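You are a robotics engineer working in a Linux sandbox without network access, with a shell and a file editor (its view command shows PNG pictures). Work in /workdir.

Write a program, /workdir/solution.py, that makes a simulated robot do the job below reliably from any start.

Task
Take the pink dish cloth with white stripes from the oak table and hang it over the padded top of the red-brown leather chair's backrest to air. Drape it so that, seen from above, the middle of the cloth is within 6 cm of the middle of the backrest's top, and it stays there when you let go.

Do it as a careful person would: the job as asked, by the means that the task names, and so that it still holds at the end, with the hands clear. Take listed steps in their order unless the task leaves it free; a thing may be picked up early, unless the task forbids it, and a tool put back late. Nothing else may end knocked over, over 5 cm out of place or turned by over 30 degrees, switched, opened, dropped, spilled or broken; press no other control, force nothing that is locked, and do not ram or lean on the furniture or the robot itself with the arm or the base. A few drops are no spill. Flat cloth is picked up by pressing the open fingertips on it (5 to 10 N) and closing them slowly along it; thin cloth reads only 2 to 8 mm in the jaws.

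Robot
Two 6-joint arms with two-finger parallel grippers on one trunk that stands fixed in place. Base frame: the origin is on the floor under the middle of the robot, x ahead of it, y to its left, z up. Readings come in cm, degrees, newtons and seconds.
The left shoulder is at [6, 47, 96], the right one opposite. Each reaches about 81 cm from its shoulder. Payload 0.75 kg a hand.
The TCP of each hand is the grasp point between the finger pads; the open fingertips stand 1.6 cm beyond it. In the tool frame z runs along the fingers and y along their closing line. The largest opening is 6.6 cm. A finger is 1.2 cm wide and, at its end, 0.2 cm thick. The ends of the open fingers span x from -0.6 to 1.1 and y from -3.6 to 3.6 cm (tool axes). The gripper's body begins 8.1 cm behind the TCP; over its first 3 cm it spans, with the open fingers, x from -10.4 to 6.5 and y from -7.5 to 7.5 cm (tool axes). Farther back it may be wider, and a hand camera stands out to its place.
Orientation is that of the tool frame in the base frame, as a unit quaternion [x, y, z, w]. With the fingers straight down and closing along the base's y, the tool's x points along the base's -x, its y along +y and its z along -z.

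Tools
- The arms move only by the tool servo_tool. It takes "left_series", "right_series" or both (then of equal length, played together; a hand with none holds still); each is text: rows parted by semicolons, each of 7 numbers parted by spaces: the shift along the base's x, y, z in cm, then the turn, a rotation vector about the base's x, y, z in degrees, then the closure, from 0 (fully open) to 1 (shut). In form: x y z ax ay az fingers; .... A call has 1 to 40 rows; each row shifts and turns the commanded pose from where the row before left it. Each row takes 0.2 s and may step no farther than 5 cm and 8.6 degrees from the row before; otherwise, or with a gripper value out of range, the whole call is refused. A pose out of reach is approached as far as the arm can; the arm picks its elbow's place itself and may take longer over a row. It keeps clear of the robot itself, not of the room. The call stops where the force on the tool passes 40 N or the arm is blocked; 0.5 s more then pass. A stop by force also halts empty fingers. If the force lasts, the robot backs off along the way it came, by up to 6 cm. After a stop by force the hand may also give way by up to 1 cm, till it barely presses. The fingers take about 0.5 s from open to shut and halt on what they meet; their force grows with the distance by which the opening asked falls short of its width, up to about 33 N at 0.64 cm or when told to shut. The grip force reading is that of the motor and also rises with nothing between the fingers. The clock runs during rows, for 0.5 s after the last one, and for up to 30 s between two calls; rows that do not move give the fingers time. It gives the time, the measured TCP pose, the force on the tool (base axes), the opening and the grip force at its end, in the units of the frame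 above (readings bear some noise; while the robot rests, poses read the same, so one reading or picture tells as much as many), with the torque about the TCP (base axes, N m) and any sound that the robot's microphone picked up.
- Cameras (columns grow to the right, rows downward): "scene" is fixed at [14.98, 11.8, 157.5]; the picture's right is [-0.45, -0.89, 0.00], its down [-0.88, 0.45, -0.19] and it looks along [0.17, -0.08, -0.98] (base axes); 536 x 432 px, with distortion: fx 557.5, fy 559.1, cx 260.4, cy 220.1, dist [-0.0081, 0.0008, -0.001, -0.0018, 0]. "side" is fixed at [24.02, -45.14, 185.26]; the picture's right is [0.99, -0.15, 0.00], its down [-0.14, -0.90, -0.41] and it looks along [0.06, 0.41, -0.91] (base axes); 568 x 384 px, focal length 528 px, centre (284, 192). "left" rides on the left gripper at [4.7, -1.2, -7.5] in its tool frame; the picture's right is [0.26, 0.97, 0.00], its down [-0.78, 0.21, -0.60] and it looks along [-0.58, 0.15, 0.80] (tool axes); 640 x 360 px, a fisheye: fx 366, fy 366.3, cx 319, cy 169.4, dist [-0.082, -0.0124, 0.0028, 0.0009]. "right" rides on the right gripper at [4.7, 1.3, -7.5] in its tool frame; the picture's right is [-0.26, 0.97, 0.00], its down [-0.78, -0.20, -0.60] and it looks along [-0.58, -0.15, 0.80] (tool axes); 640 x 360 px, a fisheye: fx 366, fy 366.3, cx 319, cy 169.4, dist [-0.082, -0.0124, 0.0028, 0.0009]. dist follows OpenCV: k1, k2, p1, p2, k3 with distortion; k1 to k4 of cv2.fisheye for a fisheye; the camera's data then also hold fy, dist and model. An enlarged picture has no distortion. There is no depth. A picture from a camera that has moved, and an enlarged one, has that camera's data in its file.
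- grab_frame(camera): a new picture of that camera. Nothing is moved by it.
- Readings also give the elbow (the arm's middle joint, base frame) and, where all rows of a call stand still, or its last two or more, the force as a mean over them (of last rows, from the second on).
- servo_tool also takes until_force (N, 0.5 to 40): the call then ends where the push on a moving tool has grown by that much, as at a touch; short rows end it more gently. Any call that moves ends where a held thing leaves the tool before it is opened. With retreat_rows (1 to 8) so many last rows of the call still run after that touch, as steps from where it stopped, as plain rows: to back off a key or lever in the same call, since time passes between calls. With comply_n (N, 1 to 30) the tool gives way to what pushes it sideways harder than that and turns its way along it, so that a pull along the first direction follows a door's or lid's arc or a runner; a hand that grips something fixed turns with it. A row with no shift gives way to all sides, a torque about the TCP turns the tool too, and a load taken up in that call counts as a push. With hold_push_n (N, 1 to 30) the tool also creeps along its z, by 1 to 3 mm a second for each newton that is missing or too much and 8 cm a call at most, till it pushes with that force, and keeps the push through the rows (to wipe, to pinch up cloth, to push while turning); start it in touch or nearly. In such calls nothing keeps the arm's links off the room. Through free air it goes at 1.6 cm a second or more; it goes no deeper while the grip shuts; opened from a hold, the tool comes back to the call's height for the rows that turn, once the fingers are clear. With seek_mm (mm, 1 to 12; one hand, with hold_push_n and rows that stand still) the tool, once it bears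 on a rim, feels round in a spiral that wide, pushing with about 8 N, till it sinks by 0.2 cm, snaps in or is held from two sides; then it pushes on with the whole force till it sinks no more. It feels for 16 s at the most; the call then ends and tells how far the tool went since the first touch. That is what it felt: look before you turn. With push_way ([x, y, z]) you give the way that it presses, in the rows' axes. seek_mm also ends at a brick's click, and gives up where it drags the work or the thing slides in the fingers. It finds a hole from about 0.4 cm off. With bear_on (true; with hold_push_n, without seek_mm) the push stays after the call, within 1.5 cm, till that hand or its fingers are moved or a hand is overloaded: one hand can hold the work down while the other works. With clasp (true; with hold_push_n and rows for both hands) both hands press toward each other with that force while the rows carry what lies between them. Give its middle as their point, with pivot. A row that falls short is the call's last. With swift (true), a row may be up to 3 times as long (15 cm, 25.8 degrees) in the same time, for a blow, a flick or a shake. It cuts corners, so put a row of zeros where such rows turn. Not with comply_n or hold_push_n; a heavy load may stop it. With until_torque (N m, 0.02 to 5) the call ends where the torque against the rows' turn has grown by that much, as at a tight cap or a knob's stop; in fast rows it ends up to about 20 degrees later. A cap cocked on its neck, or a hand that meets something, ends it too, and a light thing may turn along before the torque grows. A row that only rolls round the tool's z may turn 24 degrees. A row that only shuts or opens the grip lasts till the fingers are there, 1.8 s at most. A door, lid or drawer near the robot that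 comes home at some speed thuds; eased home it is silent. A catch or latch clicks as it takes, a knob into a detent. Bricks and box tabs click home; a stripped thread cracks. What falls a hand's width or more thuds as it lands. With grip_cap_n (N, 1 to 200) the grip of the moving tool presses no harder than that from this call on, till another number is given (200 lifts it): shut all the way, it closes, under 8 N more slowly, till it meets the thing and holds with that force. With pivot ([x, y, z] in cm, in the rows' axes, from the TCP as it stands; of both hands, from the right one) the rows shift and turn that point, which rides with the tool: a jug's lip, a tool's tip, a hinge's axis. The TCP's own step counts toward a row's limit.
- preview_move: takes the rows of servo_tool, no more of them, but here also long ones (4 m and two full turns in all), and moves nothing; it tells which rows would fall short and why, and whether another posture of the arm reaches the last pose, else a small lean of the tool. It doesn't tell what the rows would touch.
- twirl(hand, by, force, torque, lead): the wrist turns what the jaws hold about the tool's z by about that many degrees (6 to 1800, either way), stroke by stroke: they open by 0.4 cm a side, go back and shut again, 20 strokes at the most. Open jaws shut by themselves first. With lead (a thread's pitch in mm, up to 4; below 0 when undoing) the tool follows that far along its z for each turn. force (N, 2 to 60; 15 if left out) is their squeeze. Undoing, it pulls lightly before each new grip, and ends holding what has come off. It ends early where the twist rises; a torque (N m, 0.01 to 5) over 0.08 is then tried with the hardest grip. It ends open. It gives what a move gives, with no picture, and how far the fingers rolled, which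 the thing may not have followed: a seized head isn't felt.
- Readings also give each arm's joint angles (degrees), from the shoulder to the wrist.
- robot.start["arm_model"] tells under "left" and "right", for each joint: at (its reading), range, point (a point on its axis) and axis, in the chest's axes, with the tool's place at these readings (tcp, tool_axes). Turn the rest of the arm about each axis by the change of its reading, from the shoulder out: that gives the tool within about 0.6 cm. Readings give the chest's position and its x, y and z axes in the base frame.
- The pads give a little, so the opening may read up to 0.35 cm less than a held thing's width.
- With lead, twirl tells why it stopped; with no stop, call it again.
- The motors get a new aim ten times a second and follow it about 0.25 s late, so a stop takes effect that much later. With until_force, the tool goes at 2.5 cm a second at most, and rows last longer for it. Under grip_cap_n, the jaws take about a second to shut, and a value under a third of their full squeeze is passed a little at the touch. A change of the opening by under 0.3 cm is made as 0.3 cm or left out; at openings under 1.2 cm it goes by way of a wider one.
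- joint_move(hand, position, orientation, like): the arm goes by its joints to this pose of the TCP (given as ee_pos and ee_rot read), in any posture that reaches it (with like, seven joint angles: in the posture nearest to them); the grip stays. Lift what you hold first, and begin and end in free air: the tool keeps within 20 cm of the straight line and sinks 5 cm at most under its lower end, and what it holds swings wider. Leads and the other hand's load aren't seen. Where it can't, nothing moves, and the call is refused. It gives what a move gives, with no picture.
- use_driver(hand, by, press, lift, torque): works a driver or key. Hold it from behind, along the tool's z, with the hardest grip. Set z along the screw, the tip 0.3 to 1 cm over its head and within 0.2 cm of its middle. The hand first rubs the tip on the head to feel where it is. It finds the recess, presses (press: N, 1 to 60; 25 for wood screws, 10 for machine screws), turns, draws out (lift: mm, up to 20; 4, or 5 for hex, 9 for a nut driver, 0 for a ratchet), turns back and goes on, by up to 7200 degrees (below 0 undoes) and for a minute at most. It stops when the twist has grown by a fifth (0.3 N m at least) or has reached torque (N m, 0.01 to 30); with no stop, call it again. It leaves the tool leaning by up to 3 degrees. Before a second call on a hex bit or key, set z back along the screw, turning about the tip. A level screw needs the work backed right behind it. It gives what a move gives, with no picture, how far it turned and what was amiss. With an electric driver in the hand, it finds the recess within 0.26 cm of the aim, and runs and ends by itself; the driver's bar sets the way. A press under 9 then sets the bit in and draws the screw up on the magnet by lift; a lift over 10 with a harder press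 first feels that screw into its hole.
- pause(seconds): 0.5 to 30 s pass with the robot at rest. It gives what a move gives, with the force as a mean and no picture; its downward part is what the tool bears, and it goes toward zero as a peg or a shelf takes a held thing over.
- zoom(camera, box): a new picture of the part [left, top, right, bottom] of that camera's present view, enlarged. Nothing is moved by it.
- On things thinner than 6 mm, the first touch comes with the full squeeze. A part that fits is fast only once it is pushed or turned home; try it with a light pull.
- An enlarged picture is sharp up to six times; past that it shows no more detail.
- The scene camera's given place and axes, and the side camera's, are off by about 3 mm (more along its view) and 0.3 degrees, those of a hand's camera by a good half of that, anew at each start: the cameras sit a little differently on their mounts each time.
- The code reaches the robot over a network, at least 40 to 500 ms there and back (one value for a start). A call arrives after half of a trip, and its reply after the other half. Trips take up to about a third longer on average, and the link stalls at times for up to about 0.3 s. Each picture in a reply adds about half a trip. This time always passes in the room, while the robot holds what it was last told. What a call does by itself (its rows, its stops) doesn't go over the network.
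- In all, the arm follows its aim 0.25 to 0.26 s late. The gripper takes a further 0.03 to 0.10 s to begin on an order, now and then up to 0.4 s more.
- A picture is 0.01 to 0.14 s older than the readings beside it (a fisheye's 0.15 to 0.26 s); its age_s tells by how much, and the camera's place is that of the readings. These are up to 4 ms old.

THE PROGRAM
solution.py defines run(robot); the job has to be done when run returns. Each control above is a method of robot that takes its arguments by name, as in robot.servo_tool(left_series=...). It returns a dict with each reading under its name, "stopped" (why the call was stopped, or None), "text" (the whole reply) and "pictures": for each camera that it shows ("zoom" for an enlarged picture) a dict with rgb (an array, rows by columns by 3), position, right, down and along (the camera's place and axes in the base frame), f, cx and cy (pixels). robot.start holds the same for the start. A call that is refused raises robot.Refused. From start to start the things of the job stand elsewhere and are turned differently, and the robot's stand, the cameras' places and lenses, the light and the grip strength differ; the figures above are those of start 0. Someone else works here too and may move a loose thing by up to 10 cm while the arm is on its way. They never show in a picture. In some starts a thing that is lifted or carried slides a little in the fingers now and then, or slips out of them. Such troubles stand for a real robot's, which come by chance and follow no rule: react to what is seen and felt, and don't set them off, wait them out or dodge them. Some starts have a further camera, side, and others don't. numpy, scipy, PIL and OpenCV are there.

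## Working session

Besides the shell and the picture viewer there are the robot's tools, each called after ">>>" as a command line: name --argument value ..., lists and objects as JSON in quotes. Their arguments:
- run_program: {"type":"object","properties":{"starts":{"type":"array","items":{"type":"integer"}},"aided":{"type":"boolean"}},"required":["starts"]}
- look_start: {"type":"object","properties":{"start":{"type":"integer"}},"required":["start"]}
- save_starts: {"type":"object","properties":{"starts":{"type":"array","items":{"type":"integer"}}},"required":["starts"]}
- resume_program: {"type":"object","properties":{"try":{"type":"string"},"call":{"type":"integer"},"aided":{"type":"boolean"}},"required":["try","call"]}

Start 0 reads:
time: 0.0
left_ee_pos: [33.11, 12.57, 101.95]
left_ee_rot: [0.001, 1.0, 0.006, -0.004]
left_ft_force: [0.2, 0.8, -1.1]
left_torque: [-0.04, 0.02, 0.01]
left_finger_gap: 6.6
left_grasp_force: 0.1
left_joint angles: [51.8, 16.3, 0.0, 76.0, 0.0, 88.5, 51.6]
left_elbow: [14.7, 35.92, 123.11]
right_ee_pos: [32.12, -14.91, 101.19]
right_ee_rot: [-0.001, 1.0, -0.004, -0.003]
right_ft_force: [-0.1, -0.1, 0.3]
right_torque: [-0.01, -0.04, -0.01]
right_finger_gap: 6.6
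right_grasp_force: 0.1
right_joint angles: [50.9, 11.4, 0.0, 84.4, 0.0, 84.9, 50.7]
right_elbow: [13.4, -37.91, 124.19]
chest position: [0.0, -0.02, 96.01]
chest axes: [[1.0, 0.0, 0.0], [0.0, 1.0, 0.0], [0.0, 0.0, 1.0]]
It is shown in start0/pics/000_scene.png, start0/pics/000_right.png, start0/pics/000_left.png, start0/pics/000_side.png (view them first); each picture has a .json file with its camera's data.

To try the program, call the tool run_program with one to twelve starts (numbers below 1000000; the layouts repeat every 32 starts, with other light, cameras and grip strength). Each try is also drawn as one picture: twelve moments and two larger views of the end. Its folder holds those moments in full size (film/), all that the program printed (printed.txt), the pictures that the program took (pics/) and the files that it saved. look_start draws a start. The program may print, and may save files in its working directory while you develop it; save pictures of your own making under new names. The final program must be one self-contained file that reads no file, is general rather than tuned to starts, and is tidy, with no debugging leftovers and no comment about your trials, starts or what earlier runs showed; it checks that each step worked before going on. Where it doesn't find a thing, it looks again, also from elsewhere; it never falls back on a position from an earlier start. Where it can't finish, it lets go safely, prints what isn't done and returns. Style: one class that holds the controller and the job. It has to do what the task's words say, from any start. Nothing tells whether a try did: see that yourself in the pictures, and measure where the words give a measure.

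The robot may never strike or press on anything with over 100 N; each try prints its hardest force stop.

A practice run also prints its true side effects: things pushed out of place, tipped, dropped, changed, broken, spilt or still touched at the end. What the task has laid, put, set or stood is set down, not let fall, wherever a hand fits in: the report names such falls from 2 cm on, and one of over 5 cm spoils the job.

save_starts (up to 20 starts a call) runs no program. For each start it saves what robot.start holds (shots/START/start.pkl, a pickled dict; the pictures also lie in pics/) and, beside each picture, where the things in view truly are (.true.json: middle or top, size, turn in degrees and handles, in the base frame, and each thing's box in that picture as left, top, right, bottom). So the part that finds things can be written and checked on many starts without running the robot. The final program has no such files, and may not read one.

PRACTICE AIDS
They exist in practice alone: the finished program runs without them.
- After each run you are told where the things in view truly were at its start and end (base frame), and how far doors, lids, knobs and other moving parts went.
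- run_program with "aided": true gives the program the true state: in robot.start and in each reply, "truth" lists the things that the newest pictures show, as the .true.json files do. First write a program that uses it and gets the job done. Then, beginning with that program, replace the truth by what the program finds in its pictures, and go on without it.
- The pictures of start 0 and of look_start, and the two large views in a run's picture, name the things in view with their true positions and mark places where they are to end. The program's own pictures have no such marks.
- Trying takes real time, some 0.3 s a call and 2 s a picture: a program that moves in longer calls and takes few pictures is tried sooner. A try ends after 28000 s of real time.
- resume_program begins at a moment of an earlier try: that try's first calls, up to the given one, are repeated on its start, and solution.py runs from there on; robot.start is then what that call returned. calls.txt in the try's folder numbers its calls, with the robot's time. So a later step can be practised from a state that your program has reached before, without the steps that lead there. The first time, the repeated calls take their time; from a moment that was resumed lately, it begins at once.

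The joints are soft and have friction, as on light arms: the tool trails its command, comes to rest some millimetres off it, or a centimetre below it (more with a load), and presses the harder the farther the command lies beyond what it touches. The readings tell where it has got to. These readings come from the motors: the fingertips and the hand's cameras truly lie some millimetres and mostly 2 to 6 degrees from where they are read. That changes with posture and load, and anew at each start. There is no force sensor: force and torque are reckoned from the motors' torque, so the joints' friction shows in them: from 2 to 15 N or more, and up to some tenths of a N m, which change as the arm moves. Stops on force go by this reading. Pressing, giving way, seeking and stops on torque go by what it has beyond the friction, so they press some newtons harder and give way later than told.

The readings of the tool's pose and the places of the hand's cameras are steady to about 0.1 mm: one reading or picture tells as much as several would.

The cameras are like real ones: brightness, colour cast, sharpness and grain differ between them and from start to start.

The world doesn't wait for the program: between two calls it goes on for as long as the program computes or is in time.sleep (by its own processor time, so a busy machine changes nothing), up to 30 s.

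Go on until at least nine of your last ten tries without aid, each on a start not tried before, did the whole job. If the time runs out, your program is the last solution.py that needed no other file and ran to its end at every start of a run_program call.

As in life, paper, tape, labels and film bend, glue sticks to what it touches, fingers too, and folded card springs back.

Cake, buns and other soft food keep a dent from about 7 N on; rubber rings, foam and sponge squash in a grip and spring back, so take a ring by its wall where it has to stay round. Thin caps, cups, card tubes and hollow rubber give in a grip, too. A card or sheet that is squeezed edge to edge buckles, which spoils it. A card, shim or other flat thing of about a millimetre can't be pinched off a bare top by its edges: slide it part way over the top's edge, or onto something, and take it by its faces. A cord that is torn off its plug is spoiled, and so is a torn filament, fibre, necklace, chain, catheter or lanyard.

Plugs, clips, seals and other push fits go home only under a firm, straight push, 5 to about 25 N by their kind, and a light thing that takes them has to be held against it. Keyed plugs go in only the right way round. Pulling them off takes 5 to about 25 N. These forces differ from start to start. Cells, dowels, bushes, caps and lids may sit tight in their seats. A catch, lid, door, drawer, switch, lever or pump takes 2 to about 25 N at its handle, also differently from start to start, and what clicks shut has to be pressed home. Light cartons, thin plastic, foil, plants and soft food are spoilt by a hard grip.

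```bash
cd /workdir; ls -laR . | head -50; cat start0/pics/*.json; nproc; free -g; python3 -c "import cv2, scipy, numpy; print(cv2.__version__, scipy.__version__, numpy.__version__)"; pip list 2>/dev/null
```

```text
.:
total 16
drwxr-xr-x  4 agent agent 4096 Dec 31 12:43 .
drwxr-xr-x 22 root  root  4096 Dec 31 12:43 ..
drwxr-xr-x  2 agent agent 4096 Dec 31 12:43 pics
drwxr-xr-x  3 agent agent 4096 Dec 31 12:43 start0

./pics:
total 8
drwxr-xr-x 2 agent agent 4096 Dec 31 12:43 .
drwxr-xr-x 4 agent agent 4096 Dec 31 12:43 ..

./start0:
total 12
drwxr-xr-x 3 agent agent 4096 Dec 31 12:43 .
drwxr-xr-x 4 agent agent 4096 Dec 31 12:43 ..
drwxr-xr-x 2 agent agent 4096 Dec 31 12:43 pics

./start0/pics:
total 1312
drwxr-xr-x 2 agent agent   4096 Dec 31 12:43 .
drwxr-xr-x 3 agent agent   4096 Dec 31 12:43 ..
-rw-r--r-- 1 agent agent    270 Jan  1  1970 000_left.json
-rw-r--r-- 1 agent agent 294936 Jan  1  1970 000_left.png
-rw-r--r-- 1 agent agent    274 Jan  1  1970 000_right.json
-rw-r--r-- 1 agent agent 341259 Jan  1  1970 000_right.png
-rw-r--r-- 1 agent agent    274 Jan  1  1970 000_scene.json
-rw-r--r-- 1 agent agent 310739 Jan  1  1970 000_scene.png
-rw-r--r-- 1 agent agent    197 Jan  1  1970 000_side.json
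-rw-r--r-- 1 agent agent 361629 Jan  1  1970 000_side.png
{"position": [28.52, 11.26, 109.47], "right": [-0.255, 0.9668, 0.014], "down": [0.7808, 0.1974, 0.5927], "along": [0.5702, 0.1621, -0.8053], "f": 366.0, "cx": 319.0, "cy": 169.4, "fy": 366.3, "dist": [-0.082, -0.0124, 0.0028, 0.0009], "model": "fisheye", "age_s": 0.214}{"position": [27.46, -13.62, 108.64], "right": [0.2536, 0.9672, -0.0105], "down": [0.7803, -0.1981, 0.5931], "along": [0.5716, -0.1586, -0.805], "f": 366.0, "cx": 319.0, "cy": 169.4, "fy": 366.3, "dist": [-0.082, -0.0124, 0.0028, 0.0009], "model": "fisheye", "age_s": 0.186}{"position": [14.98, 11.8, 157.5], "right": [-0.4546, -0.8907, 0.0], "down": [-0.8751, 0.4466, -0.1866], "along": [0.1662, -0.0848, -0.9824], "f": 557.5, "cx": 260.4, "cy": 220.1, "fy": 559.1, "dist": [-0.0081, 0.0008, -0.001, -0.0018, 0], "model": "radial", "age_s": 0.108}{"position": [24.02, -45.14, 185.26], "right": [0.9885, -0.1513, 0.0], "down": [-0.1378, -0.9003, -0.4129], "along": [0.0625, 0.4081, -0.9108], "f": 527.5, "cx": 284.0, "cy": 192.0, "age_s": 0.095}2
               total        used        free      shared  buff/cache   available
Mem:               3           0           3           0           0           3
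Swap:              0           0           0
4.12.0 1.16.1 2.3.5
```

View /workdir/start0/pics/000_scene.png

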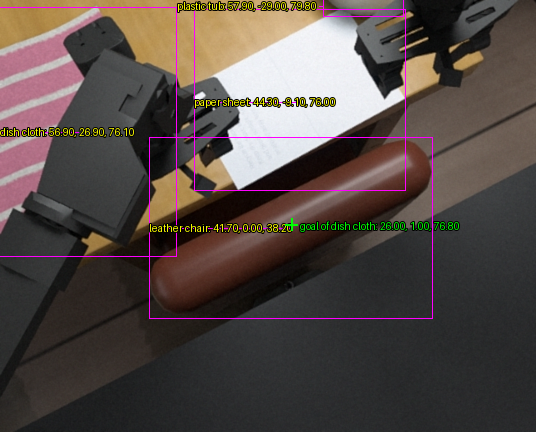

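View /workdir/start0/pics/000_side.png

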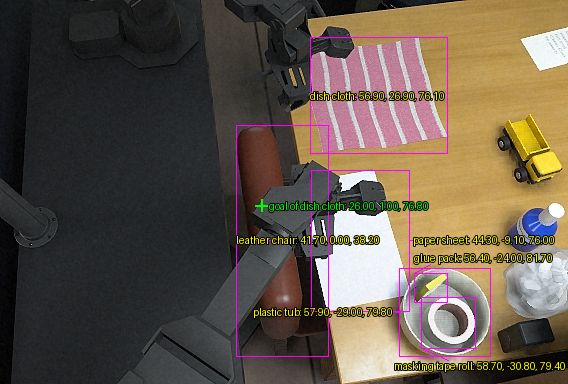

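View /workdir/start0/pics/000_left.png

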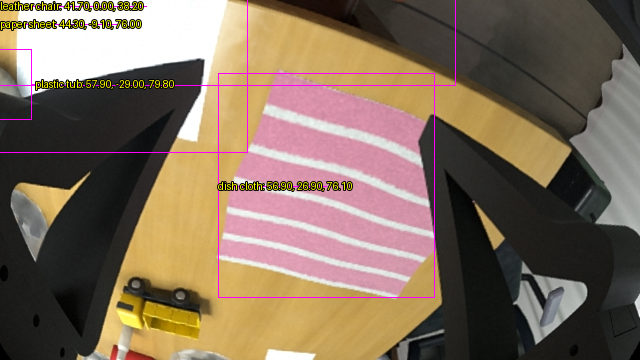

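View /workdir/start0/pics/000_right.png

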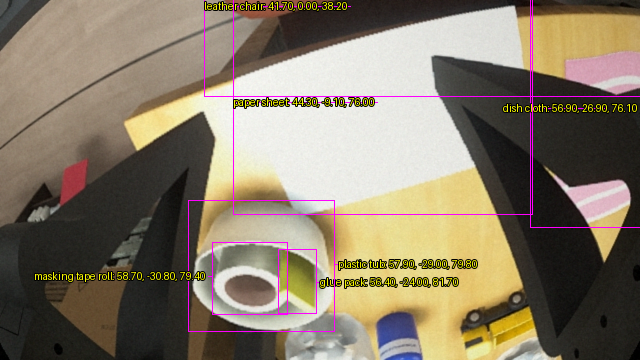

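>>> save_starts --starts '[0,1,2,3,4,5,6,7,8,9,10,11,12,13,14,15,16,17,18,19]'

```text
shots/0: start.pkl, pics/000_scene.true.json, pics/000_right.true.json, pics/000_left.true.json, pics/000_side.true.json
shots/1: start.pkl, pics/000_scene.true.json, pics/000_right.true.json, pics/000_left.true.json, pics/000_side.true.json
shots/2: start.pkl, pics/000_scene.true.json, pics/000_right.true.json, pics/000_left.true.json, pics/000_side.true.json
shots/3: start.pkl, pics/000_scene.true.json, pics/000_right.true.json, pics/000_left.true.json, pics/000_side.true.json
shots/4: start.pkl, pics/000_scene.true.json, pics/000_right.true.json, pics/000_left.true.json, pics/000_side.true.json
shots/5: start.pkl, pics/000_scene.true.json, pics/000_right.true.json, pics/000_left.true.json, pics/000_side.true.json
shots/6: start.pkl, pics/000_scene.true.json, pics/000_right.true.json, pics/000_left.true.json, pics/000_side.true.json
shots/7: start.pkl, pics/000_scene.true.json, pics/000_right.true.json, pics/000_left.true.json, pics/000_side.true.json
shots/8: start.pkl, pics/000_scene.true.json, pics/000_right.true.json, pics/000_left.true.json, pics/000_side.true.json
shots/9: start.pkl, pics/000_scene.true.json, pics/000_right.true.json, pics/000_left.true.json, pics/000_side.true.json
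shots/10: start.pkl, pics/000_scene.true.json, pics/000_right.true.json, pics/000_left.true.json, pics/000_side.true.json
shots/11: start.pkl, pics/000_scene.true.json, pics/000_right.true.json, pics/000_left.true.json, pics/000_side.true.json
shots/12: start.pkl, pics/000_scene.true.json, pics/000_right.true.json, pics/000_left.true.json, pics/000_side.true.json
shots/13: start.pkl, pics/000_scene.true.json, pics/000_right.true.json, pics/000_left.true.json, pics/000_side.true.json
shots/14: start.pkl, pics/000_scene.true.json, pics/000_right.true.json, pics/000_left.true.json, pics/000_side.true.json
shots/15: start.pkl, pics/000_scene.true.json, pics/000_right.true.json, pics/000_left.true.json, pics/000_side.true.json
shots/16: start.pkl, pics/000_scene.true.json, pics/000_right.true.json, pics/000_left.true.json, pics/000_side.true.json
shots/17: start.pkl, pics/000_scene.true.json, pics/000_right.true.json, pics/000_left.true.json, pics/000_side.true.json
shots/18: start.pkl, pics/000_scene.true.json, pics/000_right.true.json, pics/000_left.true.json, pics/000_side.true.json
shots/19: start.pkl, pics/000_scene.true.json, pics/000_right.true.json, pics/000_left.true.json, pics/000_side.true.json
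```

```bash
cd /workdir; ls shots/0 shots/0/pics; cat shots/0/pics/000_side.true.json; echo; python3 -c "
import pickle
s=pickle.load(open('shots/0/start.pkl','rb'))
for k,v in s.items():
    if k=='pictures':
        for c,p in v.items(): print(c,{a:(b if a!='rgb' else b.shape) for a,b in p.items()})
    else: print(k,repr(v))
"
```

```text
shots/0:
pics
start.pkl

shots/0/pics:
000_left.json
000_left.png
000_left.true.json
000_right.json
000_right.png
000_right.true.json
000_scene.json
000_scene.png
000_scene.true.json
000_side.json
000_side.png
000_side.true.json
{"time_s": 0.0, "things": [{"name": "dish cloth", "centre": [56.9, 26.9, 76.1], "corners": [[71.9, 12.1, 76.1], [72.8, 42.4, 76.1], [42.5, 42.7, 76.1], [41.7, 12.3, 76.1]], "top_z": 76.2, "own_corners": [[72.8, 42.4, 76.1], [42.5, 42.7, 76.1], [41.7, 12.3, 76.1], [71.9, 12.1, 76.1]], "lies_open": 1.0, "box": [310, 37, 447, 153]}, {"name": "leather chair", "centre": [41.7, 0.0, 38.2], "size": [48.0, 40.0, 76.5], "yaw": 90.0, "tilt": 0, "foot_top_z": [0.0, 76.5], "box": [236, 125, 328, 356]}, {"name": "paper sheet", "centre": [44.3, -9.1, 76.0], "corners": [[54.0, -23.5, 76.0], [52.7, 6.1, 76.0], [34.7, 5.4, 76.0], [36.0, -24.3, 76.0]], "top_z": 76.2, "own_corners": [[36.0, -24.3, 76.0], [54.0, -23.5, 76.0], [52.7, 6.1, 76.0], [34.7, 5.4, 76.0]], "lies_open": 1.0, "box": [311, 170, 409, 311]}, {"name": "glue pack", "centre": [56.4, -24.0, 81.7], "size": [1.2, 4.5, 10.5], "yaw": -65.0, "tilt": 0, "foot_top_z": [76.4, 86.9], "box": [414, 273, 447, 302]}, {"name": "plastic tub", "centre": [57.9, -29.0, 79.8], "size": [16.6, 16.2, 7.5], "yaw": -90.0, "tilt": 0, "foot_top_z": [76.0, 83.6], "box": [399, 268, 490, 356]}, {"name": "masking tape roll", "centre": [58.7, -30.8, 79.4], "size": [9.0, 9.0, 6.0], "yaw": -90.0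, "tilt": 0, "foot_top_z": [76.4, 82.4], "box": [421, 297, 475, 348]}]}
stopped None
text 'time: 0.0\nleft_ee_pos: [33.11, 12.57, 101.95]\nleft_ee_rot: [0.001, 1.0, 0.006, -0.004]\nleft_ft_force: [0.2, 0.8, -1.1]\nleft_torque: [-0.04, 0.02, 0.01]\nleft_finger_gap: 6.6\nleft_grasp_force: 0.1\nleft_joint angles: [51.8, 16.3, 0.0, 76.0, 0.0, 88.5, 51.6]\nleft_elbow: [14.7, 35.92, 123.11]\nright_ee_pos: [32.12, -14.91, 101.19]\nright_ee_rot: [-0.001, 1.0, -0.004, -0.003]\nright_ft_force: [-0.1, -0.1, 0.3]\nright_torque: [-0.01, -0.04, -0.01]\nright_finger_gap: 6.6\nright_grasp_force: 0.1\nright_joint angles: [50.9, 11.4, 0.0, 84.4, 0.0, 84.9, 50.7]\nright_elbow: [13.4, -37.91, 124.19]\nchest position: [0.0, -0.02, 96.01]\nchest axes: [[1.0, 0.0, 0.0], [0.0, 1.0, 0.0], [0.0, 0.0, 1.0]]'
time 0.0
left_ee_pos [33.11, 12.57, 101.95]
left_ee_rot [0.001, 1.0, 0.006, -0.004]
left_ft_force [0.2, 0.8, -1.1]
left_torque [-0.04, 0.02, 0.01]
left_finger_gap 6.6
left_grasp_force 0.1
left_joint angles [51.8, 16.3, 0.0, 76.0, 0.0, 88.5, 51.6]
left_elbow [14.7, 35.92, 123.11]
right_ee_pos [32.12, -14.91, 101.19]
right_ee_rot [-0.001, 1.0, -0.004, -0.003]
right_ft_force [-0.1, -0.1, 0.3]
right_torque [-0.01, -0.04, -0.01]
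right_finger_gap 6.6
right_grasp_force 0.1
right_joint angles [50.9, 11.4, 0.0, 84.4, 0.0, 84.9, 50.7]
right_elbow [13.4, -37.91, 124.19]
chest position [0.0, -0.02, 96.01]
chest axes [[1.0, 0.0, 0.0], [0.0, 1.0, 0.0], [0.0, 0.0, 1.0]]
scene {'position': array([ 14.98,  11.8 , 157.5 ]), 'right': array([-0.4546, -0.8907,  0.    ]), 'down': array([-0.8751,  0.4466, -0.1866]), 'along': array([ 0.1662, -0.0848, -0.9824]), 'f': 557.5, 'cx': 260.4, 'cy': 220.1, 'fy': 559.1, 'dist': array([-0.0081,  0.0008, -0.001 , -0.0018,  0.    ]), 'model': 'radial', 'age_s': 0.108, 'rgb': (432, 536, 3)}
right {'position': array([ 27.46, -13.62, 108.64]), 'right': array([ 0.2536,  0.9672, -0.0105]), 'down': array([ 0.7803, -0.1981,  0.5931]), 'along': array([ 0.5716, -0.1586, -0.805 ]), 'f': 366.0, 'cx': 319.0, 'cy': 169.4, 'fy': 366.3, 'dist': array([-0.082 , -0.0124,  0.0028,  0.0009]), 'model': 'fisheye', 'age_s': 0.186, 'rgb': (360, 640, 3)}
left {'position': array([ 28.52,  11.26, 109.47]), 'right': array([-0.255 ,  0.9668,  0.014 ]), 'down': array([0.7808, 0.1974, 0.5927]), 'along': array([ 0.5702,  0.1621, -0.8053]), 'f': 366.0, 'cx': 319.0, 'cy': 169.4, 'fy': 366.3, 'dist': array([-0.082 , -0.0124,  0.0028,  0.0009]), 'model': 'fisheye', 'age_s': 0.214, 'rgb': (360, 640, 3)}
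side {'position': array([ 24.02, -45.14, 185.26]), 'right': array([ 0.9885, -0.1513,  0.    ]), 'down': array([-0.1378, -0.9003, -0.4129]), 'along': array([ 0.0625,  0.4081, -0.9108]), 'f': 527.5, 'cx': 284.0, 'cy': 192.0, 'age_s': 0.095, 'rgb': (384, 568, 3)}
arm_model {'left': {'at': [51.75, 16.28, 0.0, 76.02, -0.01, 88.54, 51.64], 'range': [[-175.0, 175.0], [-104.0, 70.0], [0.0, 0.0], [2.0, 178.0], [-175.0, 175.0], [-105.0, 126.0], [-175.0, 175.0]], 'point': [[6.0, 47.0, -4.8], [6.0, 47.0, 0.0], [6.0, 47.0, 0.0], [14.74, 35.91, 27.13], [27.12, 20.21, 26.33], [33.3, 12.36, 25.93], [33.21, 12.48, 15.45]], 'axis': [[0.0, 0.0, -1.0], [0.7854, 0.619, 0.0], [0.0, 0.0, 0.0], [0.7854, 0.619, 0.0], [-0.6185, 0.7847, 0.0401], [0.7854, 0.619, 0.0001], [0.009, -0.0115, 0.9999]], 'slides': [False, False, False, False, False, False, False], 'tcp': [33.13, 12.59, 5.95], 'tool_axes': [[-1.0, 0.0012, 0.0082], [0.0013, 0.9999, 0.0115], [-0.0082, 0.0115, -0.9999]]}, 'right': {'at': [50.88, 11.43, 0.0, 84.42, -0.02, 84.85, 50.71], 'range': [[-175.0, 175.0], [-104.0, 70.0], [0.0, 0.0], [2.0, 178.0], [-175.0, 175.0], [-105.0, 126.0], [-175.0, 175.0]], 'point': [[6.0, -47.0, -4.81], [6.0, -47.0, 0.0], [6.0, -47.0, 0.0], [13.43, -37.86, 28.23], [25.98, -22.42, 26.19], [32.26, -14.7, 25.17], [32.18, -14.8, 14.7]], 'axis': [[0.0, 0.0, 1.0], [-0.7759, 0.6309, 0.0], [0.0, 0.0, 0.0], [-0.7759, 0.6309, 0.0], [0.6276, 0.7718, -0.1018], [-0.7759, 0.6309, -0.0003], [-0.0074, -0.0096, -0.9999]], 'slides': [False, False, False, False, False, False, False], 'tcp': [32.12, -14.9, 5.2], 'tool_axes': [[-1.0, -0.0023, 0.0066], [-0.0023, 1.0, -0.0096], [-0.0066, -0.0096, -0.9999]]}}
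```

```bash
cd /workdir; mkdir -p dev; cat > dev/summ.py <<'E'
import pickle,json,glob,sys,os,numpy as np
np.set_printoptions(precision=2,suppress=True,linewidth=200)
for i in sorted(int(d) for d in os.listdir('shots')):
    s=pickle.load(open(f'shots/{i}/start.pkl','rb'))
    T={}
    for f in glob.glob(f'shots/{i}/pics/*.true.json'):
        for t in json.load(open(f))['things']: T[t['name']]=t
    print('==',i,s['left_ee_pos'],s['right_ee_pos'],s['chest position'],list(s['pictures']), s['arm_model']['left']['point'][1])
    for c in ('scene','side'):
        if c in s['pictures']:
            p=s['pictures'][c];print('   ',c,p['position'],p['along'],p['f'],p['rgb'].shape)
    for n,t in T.items():
        if 'cloth' in n:
            c=np.array(t['own_corners']);e=c[1]-c[0];e2=c[2]-c[1]
            print('   ',n,t['centre'],'size %.1f %.1f'%(np.linalg.norm(e),np.linalg.norm(e2)),'ang %.1f'%np.degrees(np.arctan2(e[1],e[0])))
        elif 'chair' in n: print('   ',n,t['centre'],t['size'],t['yaw'])
    print('    ',[(n,t['centre']) for n,t in T.items() if 'cloth' not in n and 'chair' not in n])
E
python3 dev/summ.py
cat > dev/mont.py <<'E'
import sys,cv2,numpy as np
def mont(files,out,cols=4,w=480,h=360,labels=None):
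    ims=[]
    for k,f in enumerate(files):
        im=cv2.imread(f) if isinstance(f,str) else f
        if im is None: im=np.zeros((h,w,3),np.uint8)
        s=min(w/im.shape[1],h/im.shape[0]); im=cv2.resize(im,None,fx=s,fy=s,interpolation=cv2.INTER_AREA)
        c=np.zeros((h,w,3),np.uint8); c[:im.shape[0],:im.shape[1]]=im[:h,:w]
        cv2.putText(c,labels[k] if labels else (f[-34:] if isinstance(f,str) else str(k)),(3,14),0,0.45,(0,255,0),1)
        ims.append(c)
    while len(ims)%cols: ims.append(np.zeros((h,w,3),np.uint8))
    cv2.imwrite(out,np.vstack([np.hstack(ims[i:i+cols]) for i in range(0,len(ims),cols)]))
if __name__=='__main__':
    mont(sys.argv[5:],sys.argv[1],int(sys.argv[2]),int(sys.argv[3]),int(sys.argv[4]))
E
python3 dev/mont.py dev/m_side.png 5 400 280 $(for i in $(seq 0 19); do echo shots/$i/pics/000_side.png; done)
python3 dev/mont.py dev/m_scene.png 5 400 320 $(for i in $(seq 0 19); do echo shots/$i/pics/000_scene.png; done)
```

```text
== 0 [33.11, 12.57, 101.95] [32.12, -14.91, 101.19] [0.0, -0.02, 96.01] ['scene', 'right', 'left', 'side'] [6.0, 47.0, 0.0]
    scene [ 14.98  11.8  157.5 ] [ 0.17 -0.08 -0.98] 557.5 (432, 536, 3)
    side [ 24.02 -45.14 185.26] [ 0.06  0.41 -0.91] 527.5 (384, 568, 3)
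    dish cloth [56.9, 26.9, 76.1] size 30.3 30.4 ang 179.4
    leather chair [41.7, 0.0, 38.2] [48.0, 40.0, 76.5] 90.0
     [('paper sheet', [44.3, -9.1, 76.0]), ('glue pack', [56.4, -24.0, 81.7]), ('plastic tub', [57.9, -29.0, 79.8]), ('masking tape roll', [58.7, -30.8, 79.4])]
== 1 [32.06, 15.01, 103.16] [38.06, -17.2, 95.52] [-0.0, -0.0, 96.0] ['scene', 'right', 'left', 'side'] [6.0, 47.0, 0.0]
    scene [ 20.59   7.33 158.83] [ 0.12 -0.02 -0.99] 395.1 (432, 536, 3)
    side [111.38 -13.6  104.77] [-0.94  0.21 -0.26] 522.4 (384, 568, 3)
    dish cloth [56.9, 26.9, 76.1] size 30.3 30.4 ang 179.4
    leather chair [41.7, 0.0, 38.2] [48.0, 40.0, 76.5] 90.0
     [('paper sheet', [44.3, -9.1, 76.0]), ('glue pack', [56.4, -24.0, 81.7]), ('plastic tub', [57.9, -29.0, 79.8]), ('masking tape roll', [58.7, -30.8, 79.4]), ('small speaker', [72.0, -35.8, 81.5]), ('silver tinsel bag', [79.4, -26.4, 81.7])]
== 2 [37.84, 30.49, 103.53] [28.45, -5.15, 92.03] [-0.02, -0.02, 96.0] ['scene', 'right', 'left', 'side'] [6.0, 47.0, 0.0]
    scene [ 14.74   7.61 192.84] [ 0.18  0.01 -0.98] 591.6 (432, 536, 3)
    side [125.58  85.57 101.94] [-0.7  -0.7  -0.13] 527.5 (384, 568, 3)
    dish cloth [61.9, 31.9, 76.1] size 30.3 30.4 ang 179.4
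    leather chair [46.8, 5.0, 38.2] [48.0, 40.0, 76.5] 90.0
     [('paper sheet', [49.3, -4.1, 76.0]), ('glue pack', [61.4, -19.0, 81.7]), ('plastic tub', [62.9, -24.0, 79.8]), ('masking tape roll', [63.7, -25.8, 79.4])]
== 3 [38.17, 22.81, 103.57] [34.23, -8.98, 97.49] [-0.0, 0.01, 95.99] ['scene', 'right', 'left', 'side'] [6.0, 47.0, 0.0]
    scene [ 35.59  -4.57 159.16] [ 0.09  0.07 -0.99] 354.1 (432, 536, 3)
    side [ 98.45  61.62 101.  ] [-0.79 -0.58 -0.21] 527.5 (384, 568, 3)
    dish cloth [61.9, 31.9, 76.1] size 30.3 30.4 ang 179.4
    leather chair [46.8, 5.0, 38.2] [48.0, 40.0, 76.5] 90.0
     [('paper sheet', [49.3, -4.1, 76.0]), ('glue pack', [61.4, -19.0, 81.7]), ('plastic tub', [62.9, -24.0, 79.8]), ('masking tape roll', [63.7, -25.8, 79.4]), ('yellow toy truck tipper bed', [72.2, 10.9, 80.6]), ('rear wheels', [71.9, 12.9, 77.7])]
== 4 [38.1, 30.53, 95.84] [34.58, -7.57, 97.46] [-0.01, -0.0, 96.0] ['scene', 'right', 'left', 'side'] [6.0, 47.0, 0.0]
    scene [ 26.     1.06 159.56] [ 0.08  0.12 -0.99] 391.0 (432, 536, 3)
    side [143.09 -29.56 109.6 ] [-0.91  0.36 -0.21] 527.5 (384, 568, 3)
    dish cloth [56.9, 31.9, 76.1] size 30.3 30.4 ang 179.4
    leather chair [41.8, 5.0, 38.2] [48.0, 40.0, 76.5] 90.0
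     [('paper sheet', [44.3, -4.1, 76.0]), ('glue pack', [56.4, -19.0, 81.7]), ('plastic tub', [57.9, -24.0, 79.8]), ('masking tape roll', [58.7, -25.8, 79.4]), ('yellow toy truck tipper bed', [66.6, 10.9, 80.6]), ('rear wheels', [66.3, 12.9, 77.7]), ('toy truck', [66.9, 9.0, 80.4]), ('front wheels', [67.5, 4.5, 77.7])]
== 5 [34.61, 7.38, 100.69] [40.85, -25.63, 98.09] [-0.0, 0.01, 96.0] ['scene', 'right', 'left', 'side'] [6.0, 47.0, 0.0]
    scene [ 24.07   0.24 159.21] [ 0.03 -0.04 -1.  ] 367.3 (432, 536, 3)
    side [150.83 -19.64  92.75] [-0.99  0.16 -0.04] 527.5 (384, 568, 3)
    dish cloth [56.9, 21.9, 76.1] size 30.3 30.4 ang 179.4
    leather chair [41.7, -5.0, 38.2] [48.0, 40.0, 76.5] 90.0
     [('glue pack', [56.4, -29.0, 81.7]), ('paper sheet', [44.3, -14.1, 76.0]), ('plastic tub', [57.9, -34.0, 79.8]), ('masking tape roll', [58.7, -35.8, 79.4]), ('small speaker', [72.0, -40.8, 81.5]), ('silver tinsel bag', [79.4, -31.4, 81.7]), ('cleaner bottle', [81.1, -20.1, 84.0])]
== 6 [49.61, 29.67, 94.35] [34.03, -9.67, 102.71] [0.0, -0.0, 95.99] ['scene', 'right', 'left', 'side'] [6.0, 47.0, 0.0]
    scene [  3.63   7.51 191.62] [ 0.25  0.01 -0.97] 585.3 (432, 536, 3)
    side [ 26.91  85.58 100.74] [ 0.08 -0.96 -0.27] 436.8 (384, 568, 3)
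    dish cloth [56.9, 26.9, 76.1] size 30.3 30.4 ang 179.4
    leather chair [41.7, 0.0, 38.2] [48.0, 40.0, 76.5] 90.0
     [('paper sheet', [44.3, -9.1, 76.0]), ('glue pack', [56.4, -24.0, 81.7]), ('rear wheels', [70.6, 8.0, 77.7]), ('yellow toy truck tipper bed', [70.9, 5.9, 80.6]), ('toy truck', [71.2, 4.0, 80.4]), ('plastic tub', [57.9, -29.0, 79.8]), ('masking tape roll', [58.7, -30.8, 79.4]), ('front wheels', [71.8, -0.5, 77.7])]
== 7 [40.59, 20.72, 97.87] [38.89, -15.38, 96.55] [0.02, -0.01, 95.99] ['scene', 'right', 'left', 'side'] [6.0, 47.0, 0.0]
    scene [ 25.3   -7.66 194.24] [ 0.04  0.03 -1.  ] 519.8 (432, 536, 3)
    side [109.65 -27.62  98.88] [-0.89  0.42 -0.19] 527.5 (384, 568, 3)
    dish cloth [56.9, 26.9, 76.1] size 30.3 30.4 ang 179.4
    leather chair [41.7, 0.0, 38.2] [48.0, 40.0, 76.5] 90.0
     [('paper sheet', [44.3, -9.1, 76.0]), ('glue pack', [56.4, -24.0, 81.7]), ('plastic tub', [57.9, -29.0, 79.8]), ('masking tape roll', [58.7, -30.8, 79.4]), ('small speaker', [72.0, -35.8, 81.5]), ('yellow toy truck tipper bed', [77.6, 12.1, 80.6]), ('rear wheels', [77.3, 14.1, 77.7]), ('toy truck', [77.9, 10.2, 80.4]), ('silver tinsel bag', [79.4, -26.4, 81.7]), ('cleaner bottle', [81.1, -15.1, 84.0])]
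== 8 [34.46, 7.83, 96.34] [42.92, -22.27, 95.26] [-0.0, -0.01, 95.98] ['scene', 'right', 'left', 'side'] [6.0, 47.0, 0.0]
    scene [ 19.91  -0.85 158.8 ] [ 0.21 -0.07 -0.98] 325.3 (432, 536, 3)
    side [114.84 -20.64  91.22] [-0.97  0.24 -0.06] 527.5 (384, 568, 3)
    dish cloth [56.9, 21.9, 76.1] size 30.3 30.4 ang 179.4
    leather chair [41.7, -5.0, 38.2] [48.0, 40.0, 76.5] 90.0
     [('glue pack', [56.4, -29.0, 81.7]), ('paper sheet', [44.3, -14.1, 76.0]), ('plastic tub', [57.9, -34.0, 79.8]), ('masking tape roll', [58.7, -35.8, 79.4]), ('small speaker', [72.0, -40.8, 81.5]), ('silver tinsel bag', [79.4, -31.4, 81.7]), ('cleaner bottle', [81.1, -20.1, 84.0])]
== 9 [37.2, 19.2, 102.19] [39.41, -13.96, 95.63] [-0.01, 0.01, 95.99] ['scene', 'right', 'left', 'side'] [6.0, 47.0, 0.0]
    scene [ 29.73  11.04 194.35] [-0.02 -0.11 -0.99] 589.6 (432, 536, 3)
    side [108.67  25.24 106.04] [-0.89 -0.37 -0.28] 520.7 (384, 568, 3)
    dish cloth [56.9, 26.9, 76.1] size 30.3 30.4 ang 179.4
    leather chair [41.7, 0.0, 38.2] [48.0, 40.0, 76.5] 90.0
     [('paper sheet', [44.3, -9.1, 76.0]), ('glue pack', [56.4, -24.0, 81.7]), ('plastic tub', [57.9, -29.0, 79.8]), ('masking tape roll', [58.7, -30.8, 79.4]), ('small speaker', [72.0, -35.8, 81.5]), ('cleaner bottle', [81.1, -15.1, 84.0]), ('silver tinsel bag', [79.4, -26.4, 81.7])]
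== 10 [40.31, 11.05, 96.1] [31.87, -15.52, 104.2] [0.01, -0.0, 96.01] ['scene', 'right', 'left', 'side'] [6.0, 47.0, 0.0]
    scene [  1.38  13.75 188.17] [ 0.33 -0.11 -0.94] 591.6 (432, 536, 3)
    side [ 46.25 -32.52 154.05] [-0.    0.32 -0.95] 522.5 (384, 568, 3)
    dish cloth [61.9, 21.9, 76.1] size 30.3 30.4 ang 179.4
    leather chair [46.7, -5.0, 38.2] [48.0, 40.0, 76.5] 90.0
     [('paper sheet', [49.3, -14.1, 76.0]), ('glue pack', [61.4, -29.0, 81.7]), ('plastic tub', [62.9, -34.0, 79.8]), ('masking tape roll', [63.7, -35.8, 79.4])]
== 11 [41.05, 7.74, 94.99] [46.98, -30.28, 96.99] [0.0, 0.0, 95.99] ['scene', 'right', 'left', 'side'] [6.0, 47.0, 0.0]
    scene [ 23.97  -4.88 159.24] [ 0.09 -0.08 -0.99] 406.4 (432, 536, 3)
    side [ 36.8   87.22 153.25] [-0.06 -0.78 -0.62] 527.5 (384, 568, 3)
    dish cloth [56.9, 21.9, 76.1] size 30.3 30.4 ang 179.4
    leather chair [41.7, -5.0, 38.2] [48.0, 40.0, 76.5] 90.0
     [('glue pack', [56.4, -29.0, 81.7]), ('plastic tub', [57.9, -34.0, 79.8]), ('masking tape roll', [58.7, -35.8, 79.4]), ('paper sheet', [44.3, -14.1, 76.0]), ('small speaker', [72.0, -40.8, 81.5]), ('yellow toy truck tipper bed', [72.6, 0.9, 80.6]), ('silver tinsel bag', [79.4, -31.4, 81.7]), ('rear wheels', [72.3, 3.0, 77.7]), ('toy truck', [72.9, -1.0, 80.4]), ('cleaner bottle', [81.1, -20.1, 84.0]), ('front wheels', [73.5, -5.5, 77.7])]
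== 12 [40.39, 10.75, 94.99] [35.67, -21.85, 103.77] [0.01, 0.01, 95.99] ['scene', 'right', 'left', 'side'] [6.0, 47.0, 0.0]
    scene [ 18.74 -28.71 191.31] [ 0.16  0.25 -0.95] 591.6 (432, 536, 3)
    side [ 21.35  27.11 153.41] [ 0.06 -0.34 -0.94] 510.1 (384, 568, 3)
    dish cloth [56.9, 21.9, 76.1] size 30.3 30.4 ang 179.4
    leather chair [41.7, -5.0, 38.2] [48.0, 40.0, 76.5] 90.0
     [('yellow toy truck tipper bed', [61.4, 0.9, 80.6]), ('rear wheels', [61.1, 3.0, 77.7]), ('paper sheet', [44.3, -14.1, 76.0]), ('toy truck', [61.7, -1.0, 80.4]), ('glue pack', [56.4, -29.0, 81.7]), ('front wheels', [62.3, -5.5, 77.7]), ('plastic tub', [57.9, -34.0, 79.8]), ('masking tape roll', [58.7, -35.8, 79.4])]
== 13 [34.55, 7.78, 97.96] [40.66, -24.39, 98.38] [-0.0, 0.0, 95.99] ['scene', 'right', 'left', 'side'] [6.0, 47.0, 0.0]
    scene [  3.36   3.83 191.11] [ 0.25 -0.03 -0.97] 591.6 (432, 536, 3)
    side [ 23.68 111.05 114.07] [ 0.16 -0.94 -0.32] 527.5 (384, 568, 3)
    dish cloth [56.9, 21.9, 76.1] size 30.3 30.4 ang 179.4
    leather chair [41.7, -5.0, 38.2] [48.0, 40.0, 76.5] 90.0
     [('glue pack', [56.4, -29.0, 81.7]), ('paper sheet', [44.3, -14.1, 76.0]), ('plastic tub', [57.9, -34.0, 79.8]), ('masking tape roll', [58.7, -35.8, 79.4]), ('small speaker', [72.0, -40.8, 81.5]), ('silver tinsel bag', [79.4, -31.4, 81.7]), ('cleaner bottle', [81.1, -20.1, 84.0])]
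== 14 [34.18, 9.3, 100.85] [39.07, -24.77, 101.61] [0.0, -0.01, 96.01] ['scene', 'right', 'left', 'side'] [6.0, 47.0, 0.0]
    scene [ 12.78 -14.53 156.87] [ 0.22  0.09 -0.97] 433.9 (432, 536, 3)
    side [100.81  45.9   90.93] [-0.76 -0.65 -0.06] 527.5 (384, 568, 3)
    dish cloth [56.9, 21.9, 76.1] size 30.3 30.4 ang 179.4
    leather chair [41.7, -5.0, 38.2] [48.0, 40.0, 76.5] 90.0
     [('glue pack', [56.4, -29.0, 81.7]), ('paper sheet', [44.3, -14.1, 76.0]), ('plastic tub', [57.9, -34.0, 79.8]), ('masking tape roll', [58.7, -35.8, 79.4]), ('yellow toy truck tipper bed', [62.1, 0.9, 80.6]), ('rear wheels', [61.8, 3.0, 77.7]), ('toy truck', [62.4, -1.0, 80.4]), ('front wheels', [63.0, -5.5, 77.7]), ('small speaker', [72.0, -40.8, 81.5])]
== 15 [32.24, 14.65, 103.83] [37.74, -17.97, 97.63] [-0.02, -0.01, 95.98] ['scene', 'right', 'left', 'side'] [6.0, 47.0, 0.0]
    scene [ 13.43  17.43 156.3 ] [ 0.23 -0.22 -0.95] 479.9 (432, 536, 3)
    side [ 33.9  -32.48 189.92] [-0.05  0.24 -0.97] 527.5 (384, 568, 3)
    dish cloth [56.9, 26.9, 76.1] size 30.3 30.4 ang 179.4
    leather chair [41.7, 0.0, 38.2] [48.0, 40.0, 76.5] 90.0
     [('paper sheet', [44.3, -9.1, 76.0]), ('glue pack', [56.4, -24.0, 81.7]), ('plastic tub', [57.9, -29.0, 79.8]), ('masking tape roll', [58.7, -30.8, 79.4]), ('toy truck', [63.1, 4.0, 80.4]), ('front wheels', [63.7, -0.5, 77.7]), ('yellow toy truck tipper bed', [62.8, 5.9, 80.6]), ('rear wheels', [62.5, 7.9, 77.7]), ('small speaker', [72.0, -35.8, 81.5])]
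== 16 [36.36, 20.63, 104.99] [34.11, -9.4, 97.05] [-0.0, 0.01, 96.0] ['scene', 'right', 'left', 'side'] [6.0, 47.0, 0.0]
    scene [ 15.83  -7.45 157.83] [ 0.16  0.14 -0.98] 443.1 (432, 536, 3)
    side [ 25.48  81.66 106.34] [ 0.09 -0.94 -0.33] 438.9 (384, 568, 3)
    dish cloth [56.9, 26.9, 76.1] size 30.3 30.4 ang 179.4
    leather chair [41.7, 0.0, 38.2] [48.0, 40.0, 76.5] 90.0
     [('paper sheet', [44.3, -9.1, 76.0]), ('glue pack', [56.4, -24.0, 81.7]), ('plastic tub', [57.9, -29.0, 79.8]), ('masking tape roll', [58.7, -30.8, 79.4]), ('toy truck', [66.7, 4.0, 80.4]), ('front wheels', [67.3, -0.5, 77.7]), ('yellow toy truck tipper bed', [66.4, 5.9, 80.6]), ('rear wheels', [66.1, 7.9, 77.7])]
== 17 [39.13, 14.7, 96.95] [37.3, -18.81, 94.9] [0.02, 0.02, 96.0] ['scene', 'right', 'left', 'side'] [6.0, 47.0, 0.0]
    scene [ 22.65  12.88 193.87] [ 0.11 -0.13 -0.98] 591.6 (432, 536, 3)
    side [112.23   9.41 105.16] [-0.96 -0.14 -0.24] 522.9 (384, 568, 3)
    dish cloth [56.9, 26.9, 76.1] size 30.3 30.4 ang 179.4
    leather chair [41.7, 0.0, 38.2] [48.0, 40.0, 76.5] 90.0
     [('paper sheet', [44.3, -9.1, 76.0]), ('glue pack', [56.4, -24.0, 81.7]), ('plastic tub', [57.9, -29.0, 79.8]), ('masking tape roll', [58.7, -30.8, 79.4]), ('yellow toy truck tipper bed', [69.7, 5.9, 80.6]), ('rear wheels', [69.4, 7.9, 77.7]), ('toy truck', [70.0, 4.0, 80.4]), ('front wheels', [70.6, -0.5, 77.7]), ('small speaker', [72.0, -35.8, 81.5])]
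== 18 [34.7, 7.31, 103.85] [37.14, -19.28, 102.11] [-0.02, -0.01, 96.0] ['scene', 'right', 'left', 'side'] [6.0, 47.0, 0.0]
    scene [ 25.32  -2.62 158.88] [ 0.2  -0.01 -0.98] 300.7 (432, 536, 3)
    side [24.67 81.9  84.95] [ 0.17 -0.98 -0.12] 397.9 (384, 568, 3)
    dish cloth [61.9, 21.9, 76.1] size 30.3 30.4 ang 179.4
    leather chair [46.7, -5.0, 38.2] [48.0, 40.0, 76.5] 90.0
     [('paper sheet', [49.3, -14.1, 76.0]), ('glue pack', [61.4, -29.0, 81.7]), ('plastic tub', [62.9, -34.0, 79.8]), ('masking tape roll', [63.7, -35.8, 79.4])]
== 19 [33.17, 12.45, 101.0] [37.76, -17.94, 100.07] [-0.01, -0.01, 95.99] ['scene', 'right', 'left', 'side'] [6.0, 47.0, 0.0]
    scene [ 23.38   6.64 159.19] [ 0.11 -0.02 -0.99] 374.0 (432, 536, 3)
    side [ 29.38  95.66 150.39] [ 0.11 -0.79 -0.6 ] 527.5 (384, 568, 3)
    dish cloth [56.9, 26.9, 76.1] size 30.3 30.4 ang 179.4
    leather chair [41.7, 0.0, 38.2] [48.0, 40.0, 76.5] 90.0
     [('paper sheet', [44.3, -9.1, 76.0]), ('glue pack', [56.4, -24.0, 81.7]), ('plastic tub', [57.9, -29.0, 79.8]), ('masking tape roll', [58.7, -30.8, 79.4]), ('small speaker', [72.0, -35.8, 81.5])]
```

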